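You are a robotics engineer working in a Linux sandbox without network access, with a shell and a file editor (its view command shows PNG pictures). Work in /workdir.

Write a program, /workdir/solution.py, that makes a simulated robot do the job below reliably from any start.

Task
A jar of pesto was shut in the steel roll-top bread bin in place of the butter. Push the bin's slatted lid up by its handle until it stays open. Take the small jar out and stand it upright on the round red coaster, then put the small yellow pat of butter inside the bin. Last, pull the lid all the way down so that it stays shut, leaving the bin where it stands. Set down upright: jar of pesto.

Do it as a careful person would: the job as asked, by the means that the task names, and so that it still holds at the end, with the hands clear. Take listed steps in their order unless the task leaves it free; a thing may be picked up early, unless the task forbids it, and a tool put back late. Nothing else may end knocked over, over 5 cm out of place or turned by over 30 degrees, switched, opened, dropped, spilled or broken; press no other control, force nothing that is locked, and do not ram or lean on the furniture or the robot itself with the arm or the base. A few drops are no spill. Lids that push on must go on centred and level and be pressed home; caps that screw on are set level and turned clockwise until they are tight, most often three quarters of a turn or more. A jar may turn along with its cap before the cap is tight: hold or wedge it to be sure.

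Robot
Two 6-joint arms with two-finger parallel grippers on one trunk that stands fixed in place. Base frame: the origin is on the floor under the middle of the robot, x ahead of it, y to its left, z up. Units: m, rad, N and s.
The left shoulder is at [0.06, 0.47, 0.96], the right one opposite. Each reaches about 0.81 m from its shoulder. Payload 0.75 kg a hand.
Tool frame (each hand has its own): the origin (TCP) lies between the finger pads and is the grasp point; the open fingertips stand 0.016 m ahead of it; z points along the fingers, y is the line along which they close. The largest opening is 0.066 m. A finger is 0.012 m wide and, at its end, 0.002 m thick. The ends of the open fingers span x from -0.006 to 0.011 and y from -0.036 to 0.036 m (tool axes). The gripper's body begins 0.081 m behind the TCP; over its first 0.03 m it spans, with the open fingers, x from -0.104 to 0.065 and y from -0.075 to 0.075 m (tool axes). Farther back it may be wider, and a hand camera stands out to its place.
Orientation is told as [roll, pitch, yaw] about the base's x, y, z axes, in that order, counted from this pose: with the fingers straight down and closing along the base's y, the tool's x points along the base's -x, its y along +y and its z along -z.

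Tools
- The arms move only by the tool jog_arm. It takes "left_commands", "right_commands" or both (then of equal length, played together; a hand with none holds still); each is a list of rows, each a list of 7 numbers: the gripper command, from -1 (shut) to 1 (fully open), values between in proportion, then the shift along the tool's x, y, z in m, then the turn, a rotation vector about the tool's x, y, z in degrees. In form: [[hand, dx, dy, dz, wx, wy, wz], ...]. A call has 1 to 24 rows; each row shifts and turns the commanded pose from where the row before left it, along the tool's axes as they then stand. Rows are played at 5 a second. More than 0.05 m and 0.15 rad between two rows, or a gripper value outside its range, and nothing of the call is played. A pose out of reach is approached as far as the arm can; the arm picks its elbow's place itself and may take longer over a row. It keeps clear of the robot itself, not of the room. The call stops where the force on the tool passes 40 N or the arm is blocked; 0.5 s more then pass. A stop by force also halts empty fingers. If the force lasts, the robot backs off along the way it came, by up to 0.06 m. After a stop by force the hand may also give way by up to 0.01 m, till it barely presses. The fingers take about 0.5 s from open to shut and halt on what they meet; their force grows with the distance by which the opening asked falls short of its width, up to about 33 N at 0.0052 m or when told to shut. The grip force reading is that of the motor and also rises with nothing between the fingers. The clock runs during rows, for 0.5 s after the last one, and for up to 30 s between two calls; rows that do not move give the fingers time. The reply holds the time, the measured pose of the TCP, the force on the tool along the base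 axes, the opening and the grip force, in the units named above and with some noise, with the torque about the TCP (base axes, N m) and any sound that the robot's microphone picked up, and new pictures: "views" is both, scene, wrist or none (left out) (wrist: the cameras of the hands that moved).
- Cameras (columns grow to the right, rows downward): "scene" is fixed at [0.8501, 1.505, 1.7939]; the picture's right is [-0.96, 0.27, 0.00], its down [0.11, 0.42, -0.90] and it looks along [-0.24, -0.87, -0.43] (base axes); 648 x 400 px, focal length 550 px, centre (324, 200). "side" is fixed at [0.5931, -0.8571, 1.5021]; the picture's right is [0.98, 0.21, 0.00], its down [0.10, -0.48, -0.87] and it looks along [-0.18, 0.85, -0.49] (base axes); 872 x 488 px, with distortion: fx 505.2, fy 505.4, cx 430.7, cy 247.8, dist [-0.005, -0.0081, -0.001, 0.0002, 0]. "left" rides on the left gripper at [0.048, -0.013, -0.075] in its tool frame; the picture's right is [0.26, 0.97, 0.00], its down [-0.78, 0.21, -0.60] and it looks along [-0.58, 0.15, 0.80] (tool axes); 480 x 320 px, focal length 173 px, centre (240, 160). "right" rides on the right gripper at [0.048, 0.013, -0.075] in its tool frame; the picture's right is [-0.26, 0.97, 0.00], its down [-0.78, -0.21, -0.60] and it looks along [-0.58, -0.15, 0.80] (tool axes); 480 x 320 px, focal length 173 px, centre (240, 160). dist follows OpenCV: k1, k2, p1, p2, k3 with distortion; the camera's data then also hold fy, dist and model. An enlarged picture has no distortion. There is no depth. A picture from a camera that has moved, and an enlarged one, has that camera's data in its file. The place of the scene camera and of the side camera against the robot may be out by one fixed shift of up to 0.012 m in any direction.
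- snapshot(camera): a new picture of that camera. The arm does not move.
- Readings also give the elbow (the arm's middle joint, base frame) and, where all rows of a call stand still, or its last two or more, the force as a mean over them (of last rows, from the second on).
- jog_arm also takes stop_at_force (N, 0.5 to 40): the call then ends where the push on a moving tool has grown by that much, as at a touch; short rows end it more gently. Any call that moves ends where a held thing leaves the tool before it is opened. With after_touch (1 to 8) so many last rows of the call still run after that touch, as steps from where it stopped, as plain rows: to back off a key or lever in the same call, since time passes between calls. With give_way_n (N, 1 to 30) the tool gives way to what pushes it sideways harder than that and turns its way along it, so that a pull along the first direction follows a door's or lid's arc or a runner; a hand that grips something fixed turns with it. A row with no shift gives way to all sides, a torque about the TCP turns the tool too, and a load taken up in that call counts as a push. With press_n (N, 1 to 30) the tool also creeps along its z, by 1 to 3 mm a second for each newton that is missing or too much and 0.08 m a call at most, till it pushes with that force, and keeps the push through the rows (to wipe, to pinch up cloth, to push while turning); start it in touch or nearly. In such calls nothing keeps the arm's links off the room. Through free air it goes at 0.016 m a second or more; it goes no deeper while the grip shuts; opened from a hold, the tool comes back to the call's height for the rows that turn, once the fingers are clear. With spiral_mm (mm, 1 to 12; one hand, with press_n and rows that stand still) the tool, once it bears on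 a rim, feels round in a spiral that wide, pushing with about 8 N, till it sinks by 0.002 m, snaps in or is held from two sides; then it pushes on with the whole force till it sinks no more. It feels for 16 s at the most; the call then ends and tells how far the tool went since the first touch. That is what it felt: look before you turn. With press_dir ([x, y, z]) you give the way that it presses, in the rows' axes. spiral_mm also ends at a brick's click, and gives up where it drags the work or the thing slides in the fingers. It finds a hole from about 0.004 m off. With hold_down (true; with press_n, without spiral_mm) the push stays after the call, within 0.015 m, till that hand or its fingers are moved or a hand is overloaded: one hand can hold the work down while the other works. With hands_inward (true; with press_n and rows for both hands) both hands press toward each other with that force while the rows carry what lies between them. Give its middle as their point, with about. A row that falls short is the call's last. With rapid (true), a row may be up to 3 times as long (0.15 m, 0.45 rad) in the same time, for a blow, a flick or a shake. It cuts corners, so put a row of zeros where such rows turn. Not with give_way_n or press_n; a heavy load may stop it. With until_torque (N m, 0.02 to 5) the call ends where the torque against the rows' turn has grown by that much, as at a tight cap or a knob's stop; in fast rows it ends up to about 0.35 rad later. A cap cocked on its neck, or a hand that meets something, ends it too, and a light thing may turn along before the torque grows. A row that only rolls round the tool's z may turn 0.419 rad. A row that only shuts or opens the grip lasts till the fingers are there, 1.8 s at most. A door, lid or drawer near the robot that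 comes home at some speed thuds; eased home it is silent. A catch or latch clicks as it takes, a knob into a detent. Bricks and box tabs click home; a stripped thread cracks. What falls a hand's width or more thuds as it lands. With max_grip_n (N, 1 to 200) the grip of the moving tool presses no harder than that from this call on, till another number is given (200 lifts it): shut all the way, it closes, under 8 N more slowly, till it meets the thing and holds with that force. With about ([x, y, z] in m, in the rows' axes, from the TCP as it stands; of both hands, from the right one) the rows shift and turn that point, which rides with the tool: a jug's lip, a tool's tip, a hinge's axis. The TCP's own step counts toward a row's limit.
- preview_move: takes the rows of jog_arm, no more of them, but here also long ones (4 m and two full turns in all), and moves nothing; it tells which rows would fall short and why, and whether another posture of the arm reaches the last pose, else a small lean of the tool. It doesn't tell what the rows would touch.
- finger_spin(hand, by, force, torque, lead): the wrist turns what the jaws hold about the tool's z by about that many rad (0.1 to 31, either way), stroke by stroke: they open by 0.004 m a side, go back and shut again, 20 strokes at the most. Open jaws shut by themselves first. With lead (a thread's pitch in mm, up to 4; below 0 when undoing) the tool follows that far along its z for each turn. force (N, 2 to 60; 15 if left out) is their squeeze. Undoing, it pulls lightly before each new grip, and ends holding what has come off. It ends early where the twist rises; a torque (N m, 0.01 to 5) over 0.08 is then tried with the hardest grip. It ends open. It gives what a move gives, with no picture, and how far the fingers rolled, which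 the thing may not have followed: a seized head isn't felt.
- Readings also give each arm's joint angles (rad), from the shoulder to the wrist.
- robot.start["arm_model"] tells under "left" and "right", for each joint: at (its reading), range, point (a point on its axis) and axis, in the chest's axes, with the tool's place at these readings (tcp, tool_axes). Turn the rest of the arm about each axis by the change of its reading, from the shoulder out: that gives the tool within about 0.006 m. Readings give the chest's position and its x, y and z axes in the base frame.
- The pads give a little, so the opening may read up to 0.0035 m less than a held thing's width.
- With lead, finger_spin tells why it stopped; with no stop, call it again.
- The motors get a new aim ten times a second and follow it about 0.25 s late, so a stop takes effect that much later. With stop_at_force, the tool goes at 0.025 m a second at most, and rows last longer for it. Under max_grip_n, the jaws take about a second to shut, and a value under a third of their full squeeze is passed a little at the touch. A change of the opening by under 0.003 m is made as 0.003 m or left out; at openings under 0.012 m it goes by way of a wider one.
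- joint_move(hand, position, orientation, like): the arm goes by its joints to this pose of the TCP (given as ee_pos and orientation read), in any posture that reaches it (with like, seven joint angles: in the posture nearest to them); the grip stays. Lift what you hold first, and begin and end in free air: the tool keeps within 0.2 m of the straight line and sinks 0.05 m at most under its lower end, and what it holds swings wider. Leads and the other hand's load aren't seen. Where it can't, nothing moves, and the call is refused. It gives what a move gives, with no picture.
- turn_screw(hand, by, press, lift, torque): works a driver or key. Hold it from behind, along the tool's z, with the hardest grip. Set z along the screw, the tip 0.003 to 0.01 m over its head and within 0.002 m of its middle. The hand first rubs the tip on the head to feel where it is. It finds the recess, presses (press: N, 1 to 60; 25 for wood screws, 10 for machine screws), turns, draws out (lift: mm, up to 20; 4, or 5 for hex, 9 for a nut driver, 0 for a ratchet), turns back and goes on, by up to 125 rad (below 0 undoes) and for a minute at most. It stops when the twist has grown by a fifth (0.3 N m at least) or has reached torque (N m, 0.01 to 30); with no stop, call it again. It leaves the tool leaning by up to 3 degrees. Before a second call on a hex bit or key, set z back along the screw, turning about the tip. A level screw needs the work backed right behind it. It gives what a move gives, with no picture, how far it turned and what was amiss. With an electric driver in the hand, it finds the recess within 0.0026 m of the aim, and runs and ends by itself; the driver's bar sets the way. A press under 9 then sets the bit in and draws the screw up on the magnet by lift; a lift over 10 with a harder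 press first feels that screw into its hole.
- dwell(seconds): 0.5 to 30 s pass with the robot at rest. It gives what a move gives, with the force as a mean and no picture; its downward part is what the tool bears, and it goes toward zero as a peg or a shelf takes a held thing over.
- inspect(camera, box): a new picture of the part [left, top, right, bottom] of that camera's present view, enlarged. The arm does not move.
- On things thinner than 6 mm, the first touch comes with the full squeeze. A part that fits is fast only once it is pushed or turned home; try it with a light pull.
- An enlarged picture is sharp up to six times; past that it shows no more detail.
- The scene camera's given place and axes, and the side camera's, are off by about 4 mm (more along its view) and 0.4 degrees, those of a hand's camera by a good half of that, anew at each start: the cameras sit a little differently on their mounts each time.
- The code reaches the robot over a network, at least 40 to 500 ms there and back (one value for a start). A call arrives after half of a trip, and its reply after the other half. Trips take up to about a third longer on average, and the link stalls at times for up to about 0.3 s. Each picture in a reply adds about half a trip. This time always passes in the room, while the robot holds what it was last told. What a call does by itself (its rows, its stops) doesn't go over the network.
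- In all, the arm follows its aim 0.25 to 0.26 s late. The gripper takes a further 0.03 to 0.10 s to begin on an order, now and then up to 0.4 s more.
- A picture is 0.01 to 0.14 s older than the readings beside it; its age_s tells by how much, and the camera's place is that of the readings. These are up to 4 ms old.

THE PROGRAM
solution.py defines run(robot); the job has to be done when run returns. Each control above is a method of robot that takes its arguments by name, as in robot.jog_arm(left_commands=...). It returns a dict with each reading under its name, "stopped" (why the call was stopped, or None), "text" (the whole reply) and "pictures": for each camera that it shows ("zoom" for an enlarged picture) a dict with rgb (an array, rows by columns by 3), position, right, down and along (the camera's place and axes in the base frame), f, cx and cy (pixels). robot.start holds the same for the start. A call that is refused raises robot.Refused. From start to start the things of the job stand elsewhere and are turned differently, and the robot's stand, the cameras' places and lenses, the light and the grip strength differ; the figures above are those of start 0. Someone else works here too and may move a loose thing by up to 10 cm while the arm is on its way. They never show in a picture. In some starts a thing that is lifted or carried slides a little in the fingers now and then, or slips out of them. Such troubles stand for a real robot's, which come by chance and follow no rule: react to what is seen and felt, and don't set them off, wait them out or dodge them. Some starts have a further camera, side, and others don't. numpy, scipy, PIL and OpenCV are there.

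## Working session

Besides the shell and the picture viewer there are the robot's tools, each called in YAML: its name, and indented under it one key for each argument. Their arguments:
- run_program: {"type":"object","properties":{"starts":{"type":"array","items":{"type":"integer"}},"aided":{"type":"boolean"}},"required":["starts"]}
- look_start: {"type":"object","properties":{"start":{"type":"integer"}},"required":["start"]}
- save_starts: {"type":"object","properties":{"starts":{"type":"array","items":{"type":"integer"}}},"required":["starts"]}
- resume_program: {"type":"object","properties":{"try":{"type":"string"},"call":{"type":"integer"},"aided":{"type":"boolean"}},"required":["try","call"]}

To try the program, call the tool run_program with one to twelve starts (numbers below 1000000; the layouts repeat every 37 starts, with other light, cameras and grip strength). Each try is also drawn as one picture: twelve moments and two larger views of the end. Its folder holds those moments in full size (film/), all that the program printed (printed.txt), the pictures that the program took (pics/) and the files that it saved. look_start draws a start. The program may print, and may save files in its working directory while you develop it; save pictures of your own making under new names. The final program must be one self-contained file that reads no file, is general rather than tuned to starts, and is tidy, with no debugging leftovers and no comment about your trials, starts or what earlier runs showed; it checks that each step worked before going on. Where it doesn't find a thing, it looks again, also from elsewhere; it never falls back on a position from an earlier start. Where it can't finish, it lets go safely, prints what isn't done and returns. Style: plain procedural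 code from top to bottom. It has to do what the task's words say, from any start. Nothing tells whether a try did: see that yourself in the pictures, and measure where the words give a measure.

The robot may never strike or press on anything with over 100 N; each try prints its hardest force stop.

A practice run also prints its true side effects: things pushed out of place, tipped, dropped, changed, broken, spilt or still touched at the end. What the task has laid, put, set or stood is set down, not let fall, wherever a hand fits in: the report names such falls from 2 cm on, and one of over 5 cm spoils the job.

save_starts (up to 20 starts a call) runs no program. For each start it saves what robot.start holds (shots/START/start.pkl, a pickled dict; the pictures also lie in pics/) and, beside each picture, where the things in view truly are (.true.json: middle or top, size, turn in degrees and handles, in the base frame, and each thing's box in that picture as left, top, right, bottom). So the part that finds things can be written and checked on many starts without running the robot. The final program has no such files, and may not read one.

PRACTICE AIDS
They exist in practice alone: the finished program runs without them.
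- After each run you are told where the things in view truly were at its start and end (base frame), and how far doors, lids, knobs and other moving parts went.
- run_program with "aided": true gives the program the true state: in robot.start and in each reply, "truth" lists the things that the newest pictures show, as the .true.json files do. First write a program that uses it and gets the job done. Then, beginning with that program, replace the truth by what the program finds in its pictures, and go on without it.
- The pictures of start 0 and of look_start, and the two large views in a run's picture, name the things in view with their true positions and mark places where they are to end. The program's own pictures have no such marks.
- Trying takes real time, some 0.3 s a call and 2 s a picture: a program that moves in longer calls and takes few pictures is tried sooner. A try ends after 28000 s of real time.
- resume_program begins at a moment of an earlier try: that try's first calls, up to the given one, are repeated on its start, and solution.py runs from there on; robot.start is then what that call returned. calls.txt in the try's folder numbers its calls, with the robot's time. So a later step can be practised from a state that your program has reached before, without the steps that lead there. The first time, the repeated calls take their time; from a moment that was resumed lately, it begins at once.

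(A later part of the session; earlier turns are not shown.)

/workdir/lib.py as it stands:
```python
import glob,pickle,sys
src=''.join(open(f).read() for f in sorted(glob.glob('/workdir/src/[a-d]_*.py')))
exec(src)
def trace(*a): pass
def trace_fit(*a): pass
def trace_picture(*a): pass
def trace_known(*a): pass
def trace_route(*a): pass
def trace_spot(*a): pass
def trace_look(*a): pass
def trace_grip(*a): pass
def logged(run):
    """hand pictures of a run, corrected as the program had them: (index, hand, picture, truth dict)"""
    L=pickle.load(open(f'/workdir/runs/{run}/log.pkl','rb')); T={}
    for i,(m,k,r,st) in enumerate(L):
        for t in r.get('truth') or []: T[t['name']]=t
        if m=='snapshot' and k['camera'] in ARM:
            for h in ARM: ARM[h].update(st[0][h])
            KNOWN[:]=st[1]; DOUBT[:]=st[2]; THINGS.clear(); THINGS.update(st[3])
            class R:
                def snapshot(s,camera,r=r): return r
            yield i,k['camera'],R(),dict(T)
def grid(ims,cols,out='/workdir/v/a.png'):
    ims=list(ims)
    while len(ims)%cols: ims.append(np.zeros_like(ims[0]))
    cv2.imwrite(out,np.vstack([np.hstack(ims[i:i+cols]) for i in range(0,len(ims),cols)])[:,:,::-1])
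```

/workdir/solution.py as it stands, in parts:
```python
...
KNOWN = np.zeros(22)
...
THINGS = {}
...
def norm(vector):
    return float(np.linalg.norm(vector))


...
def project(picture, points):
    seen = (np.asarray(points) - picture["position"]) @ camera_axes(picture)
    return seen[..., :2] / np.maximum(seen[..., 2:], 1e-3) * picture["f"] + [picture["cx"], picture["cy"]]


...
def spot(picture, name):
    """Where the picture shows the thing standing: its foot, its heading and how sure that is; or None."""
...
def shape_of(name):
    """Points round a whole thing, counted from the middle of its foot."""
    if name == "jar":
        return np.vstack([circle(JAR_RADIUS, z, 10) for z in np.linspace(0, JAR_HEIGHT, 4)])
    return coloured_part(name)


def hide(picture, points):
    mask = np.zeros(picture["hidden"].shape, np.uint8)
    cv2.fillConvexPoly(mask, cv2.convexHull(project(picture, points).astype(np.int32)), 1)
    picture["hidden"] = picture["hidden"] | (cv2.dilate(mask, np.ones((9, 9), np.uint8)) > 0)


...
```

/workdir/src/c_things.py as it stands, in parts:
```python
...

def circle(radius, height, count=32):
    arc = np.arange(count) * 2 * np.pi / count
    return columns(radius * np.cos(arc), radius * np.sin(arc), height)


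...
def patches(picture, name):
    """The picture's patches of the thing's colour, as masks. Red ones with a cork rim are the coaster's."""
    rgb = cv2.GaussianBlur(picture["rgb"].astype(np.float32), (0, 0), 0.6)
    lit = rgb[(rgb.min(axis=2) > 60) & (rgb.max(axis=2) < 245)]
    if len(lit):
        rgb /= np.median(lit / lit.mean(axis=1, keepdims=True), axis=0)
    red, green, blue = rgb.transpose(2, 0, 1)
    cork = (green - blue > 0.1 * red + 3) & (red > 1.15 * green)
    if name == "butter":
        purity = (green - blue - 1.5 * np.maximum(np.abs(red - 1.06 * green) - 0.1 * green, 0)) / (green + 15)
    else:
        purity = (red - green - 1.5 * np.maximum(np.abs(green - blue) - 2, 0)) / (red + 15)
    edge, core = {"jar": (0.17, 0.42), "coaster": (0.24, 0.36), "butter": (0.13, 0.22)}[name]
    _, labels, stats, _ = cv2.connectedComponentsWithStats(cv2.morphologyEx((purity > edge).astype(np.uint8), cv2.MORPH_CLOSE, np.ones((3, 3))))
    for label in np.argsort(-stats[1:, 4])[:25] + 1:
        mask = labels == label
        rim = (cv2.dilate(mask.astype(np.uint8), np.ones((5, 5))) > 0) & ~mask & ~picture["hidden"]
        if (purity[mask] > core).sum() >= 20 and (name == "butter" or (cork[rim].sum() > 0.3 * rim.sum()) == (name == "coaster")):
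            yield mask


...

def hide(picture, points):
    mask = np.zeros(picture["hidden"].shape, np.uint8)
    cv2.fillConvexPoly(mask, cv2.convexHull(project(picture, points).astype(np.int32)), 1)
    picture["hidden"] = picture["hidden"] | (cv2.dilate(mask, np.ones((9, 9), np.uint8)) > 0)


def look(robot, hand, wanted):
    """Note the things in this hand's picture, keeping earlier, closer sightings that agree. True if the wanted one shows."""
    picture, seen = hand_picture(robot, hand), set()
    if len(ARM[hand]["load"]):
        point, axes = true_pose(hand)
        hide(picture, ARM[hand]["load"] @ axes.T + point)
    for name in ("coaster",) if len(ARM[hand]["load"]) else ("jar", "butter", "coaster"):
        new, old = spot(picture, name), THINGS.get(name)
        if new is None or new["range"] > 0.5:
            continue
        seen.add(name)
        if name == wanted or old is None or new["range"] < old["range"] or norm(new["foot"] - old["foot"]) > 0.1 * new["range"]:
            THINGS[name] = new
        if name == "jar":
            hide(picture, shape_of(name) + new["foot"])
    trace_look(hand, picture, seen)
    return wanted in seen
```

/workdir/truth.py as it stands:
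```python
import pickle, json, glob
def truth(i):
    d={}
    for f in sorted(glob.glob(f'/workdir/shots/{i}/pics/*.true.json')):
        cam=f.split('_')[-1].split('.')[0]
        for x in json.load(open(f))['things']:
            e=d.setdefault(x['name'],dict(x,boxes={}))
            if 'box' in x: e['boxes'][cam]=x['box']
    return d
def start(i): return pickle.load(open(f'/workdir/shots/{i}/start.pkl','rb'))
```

```bash
cd /workdir && cat src/c_zplan.py src/d_lid.py
```

```text
# ---------------------------------------------------------------- room for the hand

def block(x, y, z, step=0.016):
    grid = [np.linspace(a, b, int(np.ceil((b - a) / step)) + 1) for a, b in (x, y, z)]
    points = np.stack(np.meshgrid(*grid), -1).reshape(-1, 3)
    return points[((points == points.min(axis=0)) | (points == points.max(axis=0))).any(axis=1)]


def hand_points(hand, width):
    """Points on the fingers, rail, both camera bodies and wrist, in tool axes."""
    fingers = []
    for z in np.linspace(0.016, -0.08, 8):
        broad = np.interp(z, [-0.08, -0.06, -0.045, 0.016], [0.012, 0.02, 0.029, 0.006])
        thick = np.interp(z, [-0.035, 0.016], [0.025, 0.003])
        fingers += [[x, s * (width / 2 + y), z] for x in (-broad, broad) for y in (0, thick) for s in (-1, 1)]
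    camera = 0.013 * SIDE[hand]
    return np.vstack([fingers, block((-0.032, 0.032), (-0.075, 0.075), (-0.111, -0.081), 0.03),
                      block((0.04, 0.065), (camera - 0.012, camera + 0.012), (-0.095, -0.07), 0.03),
                      block((-0.104, -0.05), (-0.022, 0.022), (-0.125, -0.075), 0.03),
                      block((-0.035, 0.035), (-0.04, 0.04), (-0.24, -0.12), 0.045)])


def body_of(hand):
    return np.vstack([hand_points(hand, ARM[hand]["opening"]), ARM[hand]["load"]])


def gaps(points, ignored=None):
    """How far each point is from the bin, its lid, the counter and the things that stand about."""
    local = to_bin(points).astype(np.float32)
    x, y, z = local[..., 0], np.abs(local[..., 1]), local[..., 2]
    beside = np.maximum(y - 0.186, 0)
    outside = np.where(x < 0, np.hypot(x, np.maximum(z - 0.01, 0)) - 0.117, np.maximum(z - 0.127, x - 0.112))
    near = np.hypot(np.maximum(outside, 0), np.maximum(np.abs(y - 0.183) - 0.003, 0))
    roof = np.hypot(np.maximum(np.abs(x - 0.0625) - 0.0495, 0), z - 0.123)
    bar = with_lid(BAR, KNOWN[LID])
    handle = np.hypot(np.hypot(x - bar[0], z - bar[2]), np.maximum(y - 0.05, 0)) - 0.005
    shut = with_lid(local, -KNOWN[LID]).astype(np.float32)
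    ahead, up = 0.002 - shut[..., 0], shut[..., 2] - 0.01
    lid = np.hypot(np.hypot(np.maximum(ahead, 0), np.maximum(up, 0)) - 0.123, np.minimum(np.minimum(ahead, up), 0))
    ground = np.where((y < 0.19) & (x > -0.125), BIN_FLOOR, 0)
    edge = min(from_bin([[-0.135, -0.186, 0], [-0.135, 0.186, 0]])[:, 0])
    counter = np.hypot(np.maximum(edge - points[..., 0], 0), np.maximum(z - ground + 0.004, 0))
    clutter = np.maximum(0.175 - x, z - 0.35)
    found = [near, np.hypot(np.minimum(roof, lid), beside), handle, counter, clutter]
    for name, (radius, height) in (("jar", (JAR_RADIUS, JAR_HEIGHT)), ("butter", (0.02, BUTTER[2]))):
        if name in THINGS and name != ignored:
            way = points - THINGS[name]["foot"]
            found.append(np.hypot(np.maximum(np.hypot(way[..., 0], way[..., 1]) - radius, 0), np.maximum(way[..., 2] - height, 0)))
    return np.maximum(np.min(found, axis=0), 0)


def trouble(hand, poses, body, ignored=None):
    """A cost for each pose that soars as the body comes near something or a joint near the end of its range."""
    points, axes = poses
    crowding = 4 * np.exp(-gaps(points[:, None] + body @ axes.transpose(0, 2, 1), ignored) / 0.0035).sum(axis=1)
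    q = inverse(hand, points, axes)
    slack = columns(q[:, 2] - 0.72, q[:, 4] - 0.2, 2.1 - q[:, 4], 2.85 - np.abs(q[:, 3]), 2.85 - np.abs(q[:, 5]))
    return crowding + np.exp(-np.maximum(slack, -0.5) / 0.08).sum(axis=1)


def route(hand, start, goal, body):
    """Poses for a short way from start to goal that keeps the body clear of everything."""
    shares = np.linspace(0, 1, 31)
    straight, axes = between(start, goal, shares)
    tents = np.array([np.interp(shares, [0, 0.3, 0.7, 1], np.eye(4)[k]) for k in (1, 2)]).T

    def score(guesses, stage):
        paths = straight + tents @ guesses.reshape(-1, 2, 3)
        costs = trouble(hand, (paths.reshape(-1, 3), np.tile(axes, (len(paths), 1, 1))), body).reshape(len(paths), -1)
        steps = np.linalg.norm(np.diff(paths, axis=1), axis=2)
        return -((costs[:, 1:] + costs[:, :-1] + 0.15) * (steps + 0.002)).sum(axis=1)

    if trouble(hand, (straight, axes), body).max() < 0.05:
        return [goal]
    best, fit = search(score, np.full(6, 0.17), range(7), 300, 100)
    path = straight + tents @ best.reshape(2, 3)
    trace_route(hand, path, axes, body, best)
    return [(path[9], axes[9]), (path[21], axes[21]), goal]


def go(robot, hand, goal, speed=0.15, within=0.012):
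    """Take the hand, with what it holds, round everything to a pose in free air. True if it got there."""
    return move(robot, hand, route(hand, true_pose(hand), goal, body_of(hand)), speed, within)


def easiest(cost_of, spread, fuss):
    """The variation of up to `spread` that costs least, where going to the limit of one costs `fuss`; and its cost."""
    def score(guesses, stage):
        return -cost_of(*guesses.T) - fuss * ((guesses / spread) ** 2 + (guesses / spread) ** 12).sum(axis=1) / 2

    best, fit = search(score, np.array(spread), range(6), 600, 150)
    return best, -fit


def view_of(hand, target, distance, pitch, turn=0.0):
    """A pose near the one asked for, from which the hand's camera sees the target past the fingers and their load."""
    loaded, body = len(ARM[hand]["load"]) > 0, body_of(hand)

    def pose(sight, farther, steeper, turned):
        axes = tool_axes(heading_to(hand, target) + turn + turned, pitch + steeper)
        seen = np.multiply.outer(distance + farther, sight) + [0.048, 0, -0.075]
        return target - np.einsum("...ij,...j->...i", axes, seen), axes

    found = []
    for sight in ([-0.16, -0.52, 0.84], [-0.16, 0.52, 0.84]) if loaded else ([-0.25, 0, 0.97],):
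        spread = [0.05, 15, 60] if loaded else [0.1, 30, 40]
        best, cost = easiest(lambda *change: trouble(hand, pose(sight, *change), body), spread, 1.0)
        found.append((cost + norm(pose(sight, *best)[0] - true_pose(hand)[0]), pose(sight, *best)))
    return min(found, key=lambda one: one[0])[1]


def bring_out(robot, hand):
    """Make room for this hand by sending the other one home."""
    for other, arm in ARM.items():
        if other != hand and norm(arm["read"][0] - arm["home"][0]) > 0.08:
            go(robot, other, arm["home"], within=0.03)


# ---------------------------------------------------------------- the lid

def handle_pose(angle, back=0.0, above=0.0):
    """The left tool's pose for holding the handle's bar with the lid at `angle`, or short of that by `back`."""
    bar = with_lid(BAR, angle)
    way = bar - to_bin(SHOULDER["left"])
    slant = np.radians(max(-32, np.degrees(np.arctan2(way[1], way[0])) + np.interp(angle, [1.0, 1.8], [28, 10])))
    pitch = np.radians(np.interp(angle, [0, LID_OPEN], [15, 37]))
    closing = np.array([np.sin(pitch), 0, np.cos(pitch)])
    fingers = np.array([np.cos(slant) * np.cos(pitch), np.sin(slant), -np.cos(slant) * np.sin(pitch)])
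    axes = np.c_[np.cross(closing, fingers), closing, fingers]
    return from_bin(bar - (back + 0.002) * fingers + above * closing), bin_pose()[1] @ axes


def handle_arc(start, end):
    return [handle_pose(angle) for angle in np.linspace(start, end, int(abs(end - start) / 0.1) + 2)[1:]]


def angle_in_hand():
    """The lid's angle, told from where the left hand holds its handle."""
    x, _, z = to_bin(true_pose("left")[0]) - HINGE
    return np.arctan2(z, -x) - np.arctan2(BAR[2] - HINGE[2], -BAR[0])


def see_bin(robot, hand):
    """Look at the bin, from elsewhere too if need be, and learn how its lid stands. False if no view shows it."""
    bring_out(robot, hand)
    expected = KNOWN[LID]
    for pitch, distance, turn in ((57, 0.26, 25), (45, 0.3, 10), (65, 0.33, 35)):
        KNOWN[LID] = expected
        set_fingers(robot, hand, WIDEST)
        go(robot, hand, view_of(hand, from_bin([-0.09, -0.02 * SIDE[hand], 0.06]), distance, pitch, -turn * SIDE[hand]), within=0.03)
        for KNOWN[LID] in (expected, 0.0 if expected > 0.8 else LID_OPEN):
            if sight_on_bin(robot, hand):
                return True
        doubt_bin(0.01, 0.1)
    KNOWN[LID] = expected
    return False


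def holds_handle():
    return 0.002 < ARM["left"]["opening"] < 0.013


def swing_lid(robot, goal):
    """Take the handle with the left hand, lead it along its arc to `goal` and let go."""
    above = 0.002 * KNOWN[LID] / LID_OPEN
    set_fingers(robot, "left", 0.034 if KNOWN[LID] < 0.8 else 0.026)
    if not go(robot, "left", handle_pose(KNOWN[LID], APPROACH, above), within=0.005):
        return
    if KNOWN[LID] < 0.1:
        sight_on_bin(robot, "left")
    move(robot, "left", [handle_pose(KNOWN[LID], 0.0, above)], 0.05, 0.003)
    set_fingers(robot, "left", 0.0, 5)
    angle = KNOWN[LID]
    for stop, speed in ((goal + 0.2 * np.sign(angle - goal), 0.07), (goal, 0.015)):
        for attempt in range(3):
            if not holds_handle():
                break
            stopped = travel(robot, "left", handle_arc(angle, stop), speed, free=False)
            angle = angle_in_hand() if stopped else stop
            if not stopped:
                break
    KNOWN[LID] = np.clip(angle_in_hand(), 0, LID_OPEN + 0.03)
    trace("!lid %.1f" % np.degrees(angle_in_hand()), ARM["left"]["opening"], _lid())
    doubt_bin(0.002, 0.02)
    set_fingers(robot, "left", 0.03 if KNOWN[LID] < 0.8 else 0.02)
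    move(robot, "left", [handle_pose(KNOWN[LID], APPROACH, 0.003 * KNOWN[LID] / LID_OPEN)], 0.05)


def set_lid(robot, goal, slack):
    """Swing the lid until a look shows it staying within `slack` of the goal. False if that doesn't come about."""
    for attempt in range(4):
        if not see_bin(robot, "left"):
            return False
        if abs(KNOWN[LID] - goal) < slack:
            return True
        if attempt < 3:
            swing_lid(robot, goal or -0.07)
    return False
```

```bash
cd /workdir && cat src/d_move.py src/x_run.py src/z_dev.py
```

```text
# ---------------------------------------------------------------- carrying the jar and the butter

def hold_pose(name, foot, heading, pitch, back=0.0):
    """The tool's pose for holding a thing that stands at `foot`, or short of that by `back`."""
    axes = tool_axes(heading, pitch)
    return foot + HOLD[name]["height"] * UP - (HOLD[name]["pad"] + back) * axes[..., 2], axes


def hold_trouble(hand, name, opening, foot, heading, pitch):
    body = hand_points(hand, opening)
    body = body[body[:, 2] < -0.02]
    return sum(trouble(hand, hold_pose(name, foot, heading, pitch, back), body, name) for back in (0.0, APPROACH))


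def plan_leg(hand, name, thing, target, room=(0, 0)):
    """The easiest way for one hand to take a thing to within `room` of the target: its poses' terms and a cost."""
    hold = HOLD[name]

    def plan(steeper, first, last, tilt, x, y):
        foot = target + columns(x * room[0], y * room[1], 0) @ bin_pose()[1].T
        return ((thing["foot"], heading_to(hand, thing["foot"]) + first, hold["pitch"] + steeper),
                (foot, heading_to(hand, target) + last, hold["pitch"] + steeper + tilt * hold["tilt"]))

    def cost_of(*change):
        take, put = plan(*change)
        skew = (take[1] - thing["heading"] + 45) % 90 - 45 if name == "butter" else 0
        return hold_trouble(hand, name, hold["wide"], *take) + hold_trouble(hand, name, hold["loose"], *put) + (skew / 18) ** 2

    best, cost = easiest(cost_of, [16, 65, 65, 1, 1, 1], 0.5)
    take, put = plan(*best)
    return {"hand": hand, "take": take, "put": put, "cost": cost}


def direct_leg(name, thing, target, room=(0, 0)):
    return min((plan_leg(hand, name, thing, target, room) for hand in ARM), key=lambda leg: leg["cost"])


def next_leg(name, thing, target, room):
    """The first leg of the easiest way to the target: straight there, or by a stop where it is gripped anew."""
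    legs = [dict(direct_leg(name, thing, target, room), last=True)]
    if legs[0]["cost"] > 1.5:
        stops = [from_bin([HOLD[name]["radius"] - 0.112, y, BIN_FLOOR]) for y in (-0.08, -0.1, -0.12, -0.135)]
        stops += [np.r_[KNOWN[0] - 0.075, from_bin([-0.075, y, 0])[1], COUNTER] for y in (-0.24, -0.27, -0.3, -0.4)]
        for foot in stops:
            if all(norm((foot - other["foot"])[:2]) > (0.02 if key == name else 0.075) for key, other in THINGS.items()):
                leg = direct_leg(name, thing, foot)
                rest = direct_leg(name, {"foot": foot, "heading": leg["put"][1]}, target, room)
                legs.append(dict(leg, cost=leg["cost"] + rest["cost"] + 0.7, last=False))
    return min(legs, key=lambda leg: leg["cost"])


def find(robot, hand, name):
    """Look for a thing where it was last seen, then all over the counter and the bin. True once it has shown."""
    views = [(hand, THINGS[name]["foot"], *how) for how in ((0.24, 55, 0), (0.32, 65, -20))] if name in THINGS else []
    places = (-0.06, -0.3, -0.45, -0.6, 0.08) if name == "jar" else (-0.3, -0.45, -0.6, -0.06, 0.08)
    views += [("right", from_bin([-0.03, y, 0.0]), 0.32, 55, turn) for turn in (-10, -35) for y in places]
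    for hand, target, distance, pitch, turn in views:
        bring_out(robot, hand)
        set_fingers(robot, hand, WIDEST)
        go(robot, hand, view_of(hand, target + 0.02 * UP, distance, pitch, turn * SIDE[hand]), within=0.03)
        if look(robot, hand, name):
            return True
    THINGS.pop(name, None)
    return False


def pick_up(robot, name, leg):
    """Go near, look again, grip the thing and lift it. True if it is in the hand then."""
    hand, (foot, heading, pitch), hold = leg["hand"], leg["take"], HOLD[name]
    arm = ARM[hand]
    bring_out(robot, hand)
    set_fingers(robot, hand, hold["wide"])
    if not go(robot, hand, hold_pose(name, foot, heading, pitch, APPROACH), within=0.006):
        return False
    if not look(robot, hand, name) or norm(THINGS[name]["foot"] - foot) > 0.025:
        return False
    foot = THINGS[name]["foot"]
    move(robot, hand, [hold_pose(name, foot, heading, pitch, 0.045)], 0.05, 0.003)
    move(robot, hand, [hold_pose(name, foot, heading, pitch)], 0.04, 0.004)
    trace_grip("before", hand, name, foot)
    if abs(set_fingers(robot, hand, 0.0, hold["force"]) - hold["width"]) > 0.012:
        let_go(robot, hand, hold["wide"])
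        return False
    trace_grip("gripped", hand, name, foot)
    point, axes = hold_pose(name, foot, heading, pitch)
    arm["load"] = (shape_of(name) @ rot(np.radians(heading) * UP).T + foot - point) @ axes
    move(robot, hand, [hold_pose(name, foot + HOVER * UP, heading, pitch)], 0.04, 0.008)
    if has_lost(hand):
        let_go(robot, hand, hold["wide"])
        return False
    del THINGS[name]
    return True


def let_go(robot, hand, width):
    """Open the fingers and draw them straight back."""
    ARM[hand]["load"] = np.zeros((0, 3))
    set_fingers(robot, hand, width)
    point, axes = true_pose(hand)
    move(robot, hand, [(point - APPROACH * axes[:, 2] + 0.004 * UP, axes)], 0.05)


def put_down(robot, hand, name, foot, heading, pitch):
    """Take the held thing over the spot, lower it till it bears on it and let go. False if it didn't get there."""
    if not go(robot, hand, hold_pose(name, foot + HOVER * UP, heading, pitch), 0.1, 0.004):
        return False
    travel(robot, hand, [hold_pose(name, foot - 0.004 * UP, heading, pitch)], 0.025, free=False)
    trace_grip("down", hand, name, foot)
    THINGS[name] = {"foot": foot, "heading": heading, "range": 1.0}
    let_go(robot, hand, HOLD[name]["loose"])
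    return True


def goal_of(name):
    """Where a thing is to stand, and how much room there is round that spot."""
    if name == "jar":
        return THINGS["coaster"]["foot"] + COASTER_HEIGHT * UP, (0.004, 0.004)
    return from_bin([-0.05, -0.06, BIN_FLOOR]), (0.03, 0.07)


def is_in_place(name):
    if name == "jar":
        return norm((THINGS["jar"]["foot"] - THINGS["coaster"]["foot"])[:2]) < 0.015
    x, y, _ = to_bin(THINGS["butter"]["foot"])
    return -0.087 < x < 0.1 and abs(y) < 0.18


def carry(robot, name, leg):
    """Pick a thing up and put it down as planned; over the coaster, only after seeing where that lies now."""
    hand, (foot, heading, pitch) = leg["hand"], leg["put"]
    trace("!leg", name, hand, "%.1f" % leg["cost"], np.round(leg["take"][1:]), np.round(leg["put"][1:]), np.round(to_bin(foot)[:2], 3))
    if not pick_up(robot, name, leg):
        trace("!no pick")
        return
    if name == "jar" and leg["last"]:
        before = THINGS["coaster"]["foot"]
        go(robot, hand, view_of(hand, before, 0.21, pitch), 0.1, 0.02)
        if not has_lost(hand) and look(robot, hand, "coaster"):
            foot = foot + THINGS["coaster"]["foot"] - before
    if has_lost(hand) or not put_down(robot, hand, name, foot, heading, pitch) and (has_lost(hand) or not put_down(robot, hand, name, *leg["take"])):
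        trace("!lost")
        THINGS[name] = {"foot": np.r_[true_pose(hand)[0][:2], COUNTER], "heading": 0, "range": 1.0}
        let_go(robot, hand, WIDEST)


def clear_butter(robot):
    """Move the butter aside if the jar, once on the coaster, would keep the hand from it."""
    jar, THINGS["jar"] = THINGS["jar"], {"foot": goal_of("jar")[0]}
    aside = {"foot": np.r_[KNOWN[0] - 0.03, THINGS["coaster"]["foot"][1] - 0.18, COUNTER], "heading": 0.0}
    now, then = (direct_leg("butter", thing, aside["foot"])["cost"] for thing in (THINGS["butter"], aside))
    THINGS["jar"] = jar
    trace("clear", now, then)
    if now > then + 2:
        carry(robot, "butter", direct_leg("butter", THINGS["butter"], aside["foot"]))


def bring(robot, name):
    """Carry a thing to its place, leg by leg, until a look shows it there. False if that doesn't come about."""
    hand = "right"
    for attempt in range(8):
        if not find(robot, hand, name):
            return False
        if name == "jar" and norm(THINGS["jar"]["foot"] - THINGS["coaster"]["foot"]) < 0.04:
            if not look(robot, hand, "coaster") and not find(robot, hand, "coaster"):
                return False
        if is_in_place(name):
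            return True
        if name == "jar":
            clear_butter(robot)
        leg = next_leg(name, THINGS[name], *goal_of(name))
        if leg["cost"] > 8:
            return False
        hand = leg["hand"]
        carry(robot, name, leg)
    return False


# ---------------------------------------------------------------- the job

def do_job(robot):
    """Do the steps in their order. Returns what isn't done, or None."""
    for hand in ARM:
        sight_on_fingers(robot, hand)
    if not any(find_bin(robot) for attempt in range(3)) or not see_bin(robot, "right"):
        return "The bread bin wasn't found; nothing is done."
    if not set_lid(robot, LID_OPEN, np.radians(7)):
        return "The lid doesn't stay open; the jar and the butter aren't moved."
    see_bin(robot, "right")
    for name in ("coaster", "butter"):
        if name not in THINGS and not find(robot, "right", name):
            return f"The {name} wasn't found; the jar and the butter aren't moved and the lid is open."
    if not bring(robot, "jar"):
        return "The jar isn't on the coaster, the butter isn't in the bin and the lid is open."
    if not bring(robot, "butter"):
        return "The butter isn't in the bin and the lid is open."
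    if not bring(robot, "jar"):
        return "The jar is no longer on the coaster and the lid is open."
    if not set_lid(robot, 0.0, np.radians(2)):
        return "The lid isn't shut."
    return None


def run(robot):
    begin(robot)
    undone = do_job(robot)
    for hand, arm in ARM.items():
        go(robot, hand, arm["home"], within=0.03)
    print(undone or "Done: the jar stands on the coaster, the butter is in the bin and the lid is shut.")
import pickle as _pickle
_LOG = []
_T = [0.0]
_OUT = []
def trace(*a):
    line = f"[{_T[0]:.0f}] " + " ".join(str(x) for x in a)
    _OUT.append(line)
    if a[0] in ("stopped", "!lost", "!no pick", "!sound"):
        print(line)
def trace_fit(picture, spots, offsets):
    im = cv2.resize(picture["rgb"], None, fx=2, fy=2, interpolation=cv2.INTER_CUBIC)
    for u, o in zip(spots, offsets):
        if np.abs(u).max() < 1000:
            cv2.circle(im, tuple(np.round(u * 2 - .5).astype(int)), 1, (0, 255, 0) if abs(o) < 1 else (255, 0, 0) if o == o else (0, 100, 255), -1)
    trace_picture("fit", im)
def trace_picture(name, im):
    cv2.imwrite(f"dbg_{len(_LOG):03d}_{name}.jpg", np.ascontiguousarray(im[:, :, ::-1]))
def trace_known(hand):
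    trace("   known", np.round(KNOWN[:2], 4), np.round(np.degrees(KNOWN[2:4]), 1), np.round(np.degrees(KNOWN[JOINTS[hand]]), 1), np.round(KNOWN[LENS[hand]] * 1000, 1), _lid())
def trace_route(hand, path, axes, body, best):
    g = gaps(path[:, None] + body @ axes.transpose(0, 2, 1)).min(axis=1)
    q = inverse(hand, path, axes)
    trace("route", hand, np.round(best, 2), "gap %.0f (ends %.0f %.0f) elbow %.2f wrist %.2f" % (g.min() * 1000, g[0] * 1000, g[-1] * 1000, q[:, 2].min(), q[:, 4].min()))
_NAMES = {"jar": "jar of pesto", "coaster": "cork coaster", "butter": "butter pat"}
_SP = []
def _err(name, foot):
    t, L = _truth(_NAMES[name]), _truth("bread bin lid")
    if not t or not L: return ""
    return np.round(1000 * (to_bin(foot)[:2] - ((np.array(t["centre"]) - L["pivot"]) @ rot(UP * np.arctan2(-L["axis"][0], L["axis"][1])))[:2])).astype(int)
def trace_spot(picture, name, found):
    if found:
        b = max(found, key=lambda one: one["sure"])
        if b["sure"] > 0: _SP.append((name, b))
def trace_look(hand, picture, seen):
    im = cv2.resize(picture["rgb"], None, fx=2, fy=2, interpolation=cv2.INTER_CUBIC)
    cs, _ = cv2.findContours(cv2.resize(picture["hidden"].astype(np.uint8), None, fx=2, fy=2), cv2.RETR_LIST, cv2.CHAIN_APPROX_NONE)
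    cv2.drawContours(im, cs, -1, (0, 80, 255), 1)
    out = []
    for name, b in _SP:
        u = project(picture, coloured_part(name) @ rot(UP * np.radians(b["heading"])).T + b["foot"]) * 2
        cv2.polylines(im, [cv2.convexHull(u.astype(np.int32))], True, (0, 255, 0) if name in seen else (255, 0, 255), 1)
        out += [name, "%.2f d%.2f z%.0f" % (b["sure"], b["range"], 1000 * b["dz"]), np.round(to_bin(b["foot"])[:2], 3), _err(name, b["foot"]), "|"]
    _SP.clear()
    trace("look", len(_LOG), hand, *out)
    trace_picture("look", im)
def trace_grip(what, hand, name, foot):
    trace("grip", what, hand, name, "opening", ARM[hand]["opening"], "tcp-foot", np.round((true_pose(hand)[0] - foot) * 1000, 1))
def _truth(name):
    for _, _, r, _ in _LOG[::-1]:
        for t in r.get("truth") or []:
            if t["name"] == name: return t
def _lid():
    L = _truth("bread bin lid")
    return L and (L["pivot"][:2], round(float(np.degrees(np.arctan2(-L["axis"][0], L["axis"][1]))), 1), L["now"])
class _Spy:
    def __init__(s, r):
        s.r, s.start, s.Refused = r, r.start, r.Refused
        _LOG.append(("start", {}, r.start, None))
    def __getattr__(s, n):
        def f(**k):
            import copy
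            state = copy.deepcopy((ARM, KNOWN, DOUBT, THINGS))
            o = getattr(s.r, n)(**k)
            _T[0] = o.get("time_s") or _T[0]
            _LOG.append((n, k, o, state))
            for line in o["text"].split("\n"):
                if "sound" in line.lower() or "heard" in line.lower(): trace("!sound", line)
            return o
        return f
_run = run
def run(robot):
    try:
        _run(_Spy(robot))
    finally:
        trace("!end")
        _pickle.dump(_LOG, open("log.pkl", "wb"))
        open("trace.txt", "w").write("\n".join(_OUT) + "\n")
```

```bash
cd /workdir && cat c17.py c18.py; cat fake.py | head -60; cat calls.py; nproc
```

```text
# cache of corrected look pictures with truth in the program's frame
from lib import *
import copy
NAMES={'jar':'jar of pesto','coaster':'cork coaster','butter':'butter pat'}
out=[]
for run in sys.argv[1:]:
    for i,hand,R,T in logged(run):
        if not glob.glob(f'runs/{run}/dbg_{i+1:03d}_look.jpg'): continue
        p=hand_picture(R,hand); L=T['bread bin lid']; yaw=np.arctan2(-L['axis'][0],L['axis'][1]); tr={}
        if len(ARM[hand]['load']):
            pt,A=true_pose(hand); hide(p,ARM[hand]['load']@A.T+pt)
        now={t['name'] for t in R.snapshot(0)['truth']}
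        for n,N in NAMES.items():
            if N in T:
                loc=(np.array(T[N]['centre'])-L['pivot'])@rot(UP*yaw); tr[n]=from_bin([loc[0],loc[1],0]); tr[n][2]=T[N]['foot_top_z'][0]
        out.append(dict(run=run,i=i+1,hand=hand,p=p,tr=tr,known=KNOWN.copy(),things=copy.deepcopy(THINGS),loaded=len(ARM[hand]['load'])>0))
pickle.dump(out,open('looks.pkl','wb')); print(len(out))
from lib import *
D=pickle.load(open('looks.pkl','rb')); ims=[]
for d in D:
    if (d['run'],d['i']) not in [('012_start32',49),('012_start32',57),('012_start32',112),('012_start1',45),('012_start1',99),('012_start3',44),('012_start17',47),('012_start17',49),('012_start3',31),('012_start17',30),('012_start17',80),('012_start32',73)]: continue
    KNOWN[:]=d['known']; THINGS.clear(); THINGS.update(d['things']); p=dict(d['p'])
    u=project(p,d['tr']['jar']+.035*UP); c0,r0=u.astype(int); h=48; k=4
    im=cv2.resize((255*(np.pad(p['rgb'],((h,h),(h,h),(0,0)))[r0:r0+2*h,c0:c0+2*h]/255.)**.7).astype(np.uint8),None,fx=k,fy=k,interpolation=cv2.INTER_NEAREST)
    for n,c in(('jar',(0,255,0)),('coaster',(0,200,255))):
        for m in patches(p,n):
            cs,_=cv2.findContours(cv2.resize(np.pad(m,h)[r0:r0+2*h,c0:c0+2*h].astype(np.uint8),None,fx=k,fy=k,interpolation=cv2.INTER_NEAREST),cv2.RETR_LIST,cv2.CHAIN_APPROX_NONE)
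            cv2.drawContours(im,cs,-1,c,1)
    cv2.putText(im,f"{d['run']} {d['i']}",(2,12),0,.45,(255,255,0)); ims.append(im)
grid(ims,4)
# kinematic stand-in for the robot: checks plans offline
import sys,pickle,time,numpy as np,os
from truth import truth,start
os.makedirs('/tmp/fake',exist_ok=True); code=open('/workdir/solution.py').read(); os.chdir('/tmp/fake')
for s in map(int,sys.argv[1:]):
    G={}; exec(code,G); R=G['Rotation']
    class F:
        Refused=Exception
        def __init__(f):
            f.start=start(s); f.t=0; f.p={h:(np.array(f.start[h+'_ee_pos']),R.from_euler('xyz',f.start[h+'_orientation']).as_matrix()@G['TOOL_DOWN']) for h in('left','right')}; f.o=dict(left=.066,right=.066)
        def rep(f):
            o=dict(stopped=None,text='',time_s=f.t,pictures=f.start['pictures'],truth=list(truth(s).values()))
            for h,(p,A) in f.p.items(): o[h+'_ee_pos']=p;o[h+'_orientation']=R.from_matrix(A@G['TOOL_DOWN']).as_euler('xyz');o[h+'_opening']=f.o[h]
            return o
        def snapshot(f,camera): return f.rep()
        def jog_arm(f,**k):
            for h in f.p:
                for r in k.get(h+'_commands',[]):
                    p,A=f.p[h]; f.p[h]=(p+A@r[1:4],A@G['rot'](np.radians(r[4:]))); f.o[h]=(r[0]+1)*.033; f.t+=.2
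            f.t+=.7; return f.rep()
    def fb(robot):
        L=truth(s)['bread bin lid']; G['KNOWN'][:3]=*L['pivot'][:2],np.arctan2(-L['axis'][0],L['axis'][1]); return True
    G['find_bin']=fb; G['sight_on_bin']=lambda *a:True; G['lead_for']=lambda q,w:0*q
    G['print']=lambda *a:None
    t=time.time(); G['run'](F()); print('start',s,'cpu %.0f'%(time.time()-t)); print('\n'.join(l for l in G['_OUT'] if 'route' in l or 'end' in l))
import pickle,sys,numpy as np
L=pickle.load(open(f'/workdir/runs/{sys.argv[1]}/log.pkl','rb')); a,b=map(float,sys.argv[2:4])
for i,(m,k,r,st) in enumerate(L):
    if 'time_s' in r and a<=r['time_s']<=b and k:
        h='left' if 'left_commands' in k or k.get('camera')=='left' else 'right'
        rows=k.get(h+'_commands',[])
        tr=[(t['name'][:3],t['centre'],t.get('tilt')) for t in r.get('truth') or [] if t['name'] in sys.argv[4:]]
        print(i,r['time_s'],m[:4],h[0],len(rows),'g%.2f'%rows[-1][0] if rows else '',k.get('max_grip_n',''),r[h+'_ee_pos'],'F',r[h+'_wrist_force'],'o',r[h+'_opening'],r[h+'_grasp_force'],(r['stopped'] or '')[:50],*tr)
2
```

```bash
cd /workdir && cat lib.py; cat > c19.py <<'EOF'
# statistics of spot() on cached looks
from lib import *
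D=pickle.load(open('looks.pkl','rb')); rows={'jar':[],'coaster':[],'butter':[]}
verbose=len(sys.argv)>1
import solution as S
for d in D:
    KNOWN[:]=d['known']; THINGS.clear(); THINGS.update(d['things']); p=dict(d['p'])
    for name in (("coaster",) if d['loaded'] else ("jar","butter","coaster")):
        if name not in d['tr']: continue
        t=d['tr'][name]; u=project(p,t+[0,0,{'jar':.062,'coaster':.005,'butter':.007}[name]]); rg=norm(t-p['position'])
        inview=(t-p['position'])@np.array(p['along'])>0.02 and 5<u[0]<475 and 5<u[1]<315 and rg<0.45 and not d['p']['hidden'][int(u[1]),int(u[0])]
        f=spot(p,name)
        if name=='jar' and f: hide(p,shape_of(name)+f['foot'],*([1] if 'margin' in hide.__code__.co_varnames else []))
        on=name=='coaster' and 'jar' in d['tr'] and norm((d['tr']['jar']-t)[:2])<0.03
        e=None
        if f:
            w=(t-p['position'])[:2]; w/=norm(w); e=(f['foot']-t)[:2]*1000; e=np.array([e@w,e@[-w[1],w[0]]])
        if inview or f: rows[name].append((d['run'],d['i'],rg,inview,on,d['loaded'],f and f['sure'],e))
for n,R in rows.items():
    for lab,sel in (('near',lambda r:r[2]<0.2 and not r[4] and not r[5]),('far',lambda r:r[2]>=0.2 and not r[4] and not r[5]),('under',lambda r:r[4]),('loaded',lambda r:r[5])):
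        Q=[r for r in R if sel(r)]
        if not Q: continue
        E=np.array([r[7] for r in Q if r[7] is not None and norm(r[7])<40]).reshape(-1,2)
        print(n,lab,'n',len(Q),'missed',sum(r[7] is None for r in Q),'wrong',sum(r[7] is not None and norm(r[7])>=40 for r in Q),'mean',np.round(E.mean(0),1),'sd',np.round(E.std(0),1),'max',np.round(np.abs(E).max(0),1) if len(E) else '','sure',np.round(np.percentile([r[6] for r in Q if r[6]] or [0],[5,50]),2))
        if verbose:
            for r in Q:
                if r[7] is None or norm(r[7])>9: print('    ',r[0],r[1],'%.2f'%r[2],r[6] and round(r[6],2),None if r[7] is None else np.round(r[7]))
EOF
time python c19.py v
```

```text
import glob,pickle,sys
src=''.join(open(f).read() for f in sorted(glob.glob('/workdir/src/[a-d]_*.py')))
exec(src)
def trace(*a): pass
def trace_fit(*a): pass
def trace_picture(*a): pass
def trace_known(*a): pass
def trace_route(*a): pass
def trace_spot(*a): pass
def trace_look(*a): pass
def trace_grip(*a): pass
def logged(run):
    """hand pictures of a run, corrected as the program had them: (index, hand, picture, truth dict)"""
    L=pickle.load(open(f'/workdir/runs/{run}/log.pkl','rb')); T={}
    for i,(m,k,r,st) in enumerate(L):
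        for t in r.get('truth') or []: T[t['name']]=t
        if m=='snapshot' and k['camera'] in ARM:
            for h in ARM: ARM[h].update(st[0][h])
            KNOWN[:]=st[1]; DOUBT[:]=st[2]; THINGS.clear(); THINGS.update(st[3])
            class R:
                def snapshot(s,camera,r=r): return r
            yield i,k['camera'],R(),dict(T)
def grid(ims,cols,out='/workdir/v/a.png'):
    ims=list(ims)
    while len(ims)%cols: ims.append(np.zeros_like(ims[0]))
    cv2.imwrite(out,np.vstack([np.hstack(ims[i:i+cols]) for i in range(0,len(ims),cols)])[:,:,::-1])
jar near n 13 missed 0 wrong 0 mean [1.6 1.3] sd [3.6 2.2] max [10.2  6.2] sure [0.68 0.87]
     012_start36 45 0.14 0.56 [10.  6.]
jar far n 97 missed 17 wrong 0 mean [-5.4  1.1] sd [5.9 2.2] max [21.5  7. ] sure [0.57 0.89]
     011_start13 28 0.40 0.66 [-12.  -1.]
     011_start13 49 0.26 0.74 [-12.   0.]
     011_start4 29 0.42 0.74 [-19.  -1.]
     011_start4 51 0.26 0.94 [15. -0.]
     011_start4 62 0.35 None None
     012_start1 30 0.27 0.89 [-11.   5.]
     012_start1 53 0.31 None None
     012_start1 104 0.33 None None
     012_start1 106 0.31 None None
     012_start17 28 0.44 None None
     012_start17 30 0.31 0.59 [-14.  -0.]
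     012_start17 47 0.28 None None
     012_start17 49 0.35 None None
     012_start17 53 0.27 0.74 [-14.  -1.]
     012_start17 80 0.26 0.72 [-12.  -1.]
     012_start17 116 0.33 None None
     012_start17 137 0.39 None None
     012_start29 31 0.33 0.71 [-17.   1.]
     012_start29 69 0.24 0.89 [7. 7.]
     012_start29 95 0.31 None None
     012_start3 31 0.32 0.62 [-17.  -1.]
     012_start3 44 0.25 0.57 [-15.   0.]
     012_start3 101 0.26 0.9 [-9. -0.]
     012_start32 33 0.32 0.66 [-19.   2.]
     012_start32 54 0.33 None None
     012_start32 59 0.39 0.92 [-9.  4.]
     012_start32 63 0.24 None None
     012_start32 69 0.34 0.83 [-10.   2.]
     012_start32 98 0.29 None None
     012_start32 117 0.32 None None
     012_start32 119 0.32 0.88 [-10.   4.]
     012_start32 121 0.39 0.88 [-13.   4.]
     012_start32 125 0.24 None None
     012_start32 131 0.34 0.73 [-12.   2.]
     012_start36 28 0.42 0.69 [-21.  -4.]
     012_start36 65 0.33 None None
     012_start36 67 0.31 None None
coaster far n 16 missed 6 wrong 0 mean [-1.3 -0.1] sd [3.4 1.7] max [6.4 3.3] sure [0.72 0.98]
     011_start13 30 0.23 None None
     011_start13 34 0.23 None None
     011_start13 38 0.24 None None
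     011_start4 33 0.33 None None
     012_start17 68 0.35 None None
     012_start32 33 0.25 None None
coaster under n 90 missed 49 wrong 0 mean [-0.6  0.5] sd [6.  1.6] max [30.2  4.3] sure [0.48 0.64]
     011_start4 48 0.35 None None
     011_start4 51 0.26 None None
     012_start1 45 0.27 None None
     012_start1 46 0.27 None None
     012_start1 48 0.26 None None
     012_start1 50 0.35 None None
     012_start1 81 0.24 None None
     012_start1 85 0.31 None None
     012_start1 96 0.39 None None
     012_start1 99 0.27 None None
     012_start1 100 0.27 None None
     012_start1 102 0.26 None None
     012_start1 104 0.34 None None
     012_start17 137 0.39 None None
     012_start17 148 0.47 0.48 [15.  3.]
     012_start29 54 0.24 None None
     012_start29 66 0.31 None None
     012_start29 69 0.24 None None
     012_start29 80 0.31 None None
     012_start29 83 0.24 None None
     012_start29 98 0.24 None None
     012_start32 49 0.27 None None
     012_start32 50 0.27 None None
     012_start32 52 0.26 None None
     012_start32 54 0.35 None None
     012_start32 57 0.34 None None
     012_start32 59 0.40 None None
     012_start32 63 0.25 None None
     012_start32 67 0.32 None None
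     012_start32 69 0.35 None None
     012_start32 78 0.40 0.48 [30.  4.]
     012_start32 94 0.23 None None
     012_start32 98 0.30 None None
     012_start32 109 0.37 None None
     012_start32 112 0.27 None None
     012_start32 113 0.27 None None
     012_start32 115 0.26 None None
     012_start32 117 0.34 None None
     012_start32 119 0.33 None None
     012_start32 121 0.40 None None
     012_start32 125 0.25 None None
     012_start32 129 0.31 None None
     012_start32 131 0.35 None None
     012_start32 140 0.26 None None
     012_start32 157 0.18 None None
     012_start36 60 0.26 None None
     012_start36 61 0.26 None None
     012_start36 63 0.25 None None
     012_start36 65 0.33 None None
     012_start36 69 0.17 None None
     012_start36 84 0.31 None None
coaster loaded n 10 missed 1 wrong 0 mean [-2.5 -0.3] sd [4.3 2.6] max [12.   6.4] sure [0.53 0.62]
     012_start1 39 0.22 0.53 [-12.  -1.]
     012_start36 52 0.21 None None
butter near n 22 missed 0 wrong 0 mean [5.3 2. ] sd [4.7 3.8] max [16.   9.1] sure [0.82 0.91]
     011_start13 70 0.15 0.9 [16.  4.]
     012_start1 58 0.16 0.89 [4. 9.]
     012_start1 69 0.16 0.88 [3. 9.]
     012_start29 54 0.16 0.93 [8. 5.]
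     012_start29 69 0.16 0.96 [10.  5.]
     012_start29 83 0.16 0.94 [10.  4.]
     012_start29 98 0.16 0.95 [10.  4.]
     012_start32 78 0.15 0.95 [9. 4.]
     012_start36 33 0.14 0.85 [10.  4.]
     012_start36 87 0.15 0.82 [11.  4.]
butter far n 81 missed 5 wrong 1 mean [3.8 0.8] sd [7.9 2.3] max [20.3  6.8] sure [0.64 0.88]
     011_start13 32 0.39 None None
     011_start13 38 0.40 None None
     011_start13 52 0.40 0.94 [20.  4.]
     011_start13 67 0.25 0.9 [10.  6.]
     012_start1 45 0.50 0.87 [41. -0.]
     012_start1 46 0.50 0.85 [14.  0.]
     012_start1 48 0.50 0.86 [18.  1.]
     012_start17 45 0.41 None None
     012_start17 68 0.41 None None
     012_start17 151 0.45 0.6 [16.  4.]
     012_start17 152 0.45 0.62 [17.  4.]
     012_start29 47 0.31 0.91 [14.  1.]
     012_start3 44 0.58 0.86 [19.  1.]
     012_start3 63 0.36 0.89 [13. -3.]
     012_start3 64 0.36 0.9 [11. -3.]
     012_start32 125 0.31 0.87 [-9.  2.]
     012_start32 135 0.31 0.78 [-19.  -1.]
     012_start32 157 0.32 None None
     012_start36 30 0.33 0.87 [18.  2.]
     012_start36 60 0.28 0.88 [13.  3.]
     012_start36 61 0.28 0.87 [13.  3.]
     012_start36 63 0.28 0.84 [14.  3.]
     012_start36 65 0.39 0.87 [10.  1.]
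     012_start36 67 0.36 0.91 [14.  2.]
     012_start36 81 0.28 0.83 [15.  3.]
     012_start36 82 0.28 0.83 [15.  3.]
     012_start36 84 0.24 0.78 [13.  2.]
real	0m45.804s
user	0m45.667s
sys	0m0.476s
```

```bash
cd /workdir && python - <<'EOF'
import re
p='src/c_things.py'; s=open(p).read()
s=s.replace('''    if name == "butter":
        purity = (green - blue - 1.5 * np.maximum(np.abs(red - 1.06 * green) - 0.1 * green, 0)) / (green + 15)
    else:
        purity = (red - green - 1.5 * np.maximum(np.abs(green - blue) - 2, 0)) / (red + 15)
    edge, core = {"jar": (0.17, 0.42), "coaster": (0.24, 0.36), "butter": (0.13, 0.22)}[name]
    _, labels, stats, _ = cv2.connectedComponentsWithStats(cv2.morphologyEx((purity > edge).astype(np.uint8), cv2.MORPH_CLOSE, np.ones((3, 3))))
''','''    if name == "butter":
        strength, bright = green - blue - 1.5 * np.maximum(np.abs(red - 1.06 * green) - 0.1 * green, 0), green
    else:
        strength, bright = red - green - 1.5 * np.maximum(np.abs(green - blue) - 2, 0), red
    purity = strength / (bright + 15)
    edge, core = {"jar": (0.17, 0.42), "coaster": (0.24, 0.36), "butter": (0.13, 0.22)}[name]
    coloured = (purity > edge) & (strength > HALF * cv2.dilate(strength, np.ones((5, 5))))
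    _, labels, stats, _ = cv2.connectedComponentsWithStats(cv2.morphologyEx(coloured.astype(np.uint8), cv2.MORPH_CLOSE, np.ones((3, 3))))
''')
s=s.replace('''def hide(picture, points):''','''def hide(picture, points, margin=4):''').replace("np.ones((9, 9), np.uint8)) > 0)\n\n\ndef look","np.ones((2 * margin + 1,) * 2)) > 0)\n\n\ndef look")
s=s.replace('hide(picture, shape_of(name) + new["foot"])','hide(picture, shape_of(name) + new["foot"], 1)')
s=s.replace('def circle(','HALF = 0.45\ndef circle(',1)
open(p,'w').write(s)
EOF
time python c19.py
```

```text
jar near n 13 missed 0 wrong 0 mean [6.2 1.4] sd [4.3 2.5] max [17.2  7. ] sure [0.72 0.85]
jar far n 97 missed 10 wrong 0 mean [1.6 1.2] sd [5.3 2.3] max [23.5  7.7] sure [0.54 0.92]
coaster far n 16 missed 6 wrong 0 mean [-0.1 -0. ] sd [3.4 1.7] max [7.  3.3] sure [0.74 0.99]
coaster under n 90 missed 18 wrong 0 mean [-0.2  1.2] sd [5.3 2. ] max [30.1  5.1] sure [0.48 0.74]
coaster loaded n 10 missed 1 wrong 0 mean [-1.9 -0.3] sd [4.3 2.6] max [11.4  6.4] sure [0.53 0.62]
butter near n 22 missed 0 wrong 0 mean [7.7 1.9] sd [4.  3.9] max [17.5  9.2] sure [0.85 0.91]
butter far n 81 missed 5 wrong 3 mean [11.9  0.8] sd [8.8 2.5] max [36.6  7.4] sure [0.6  0.83]
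real	0m47.175s
user	0m46.857s
sys	0m0.652s
```

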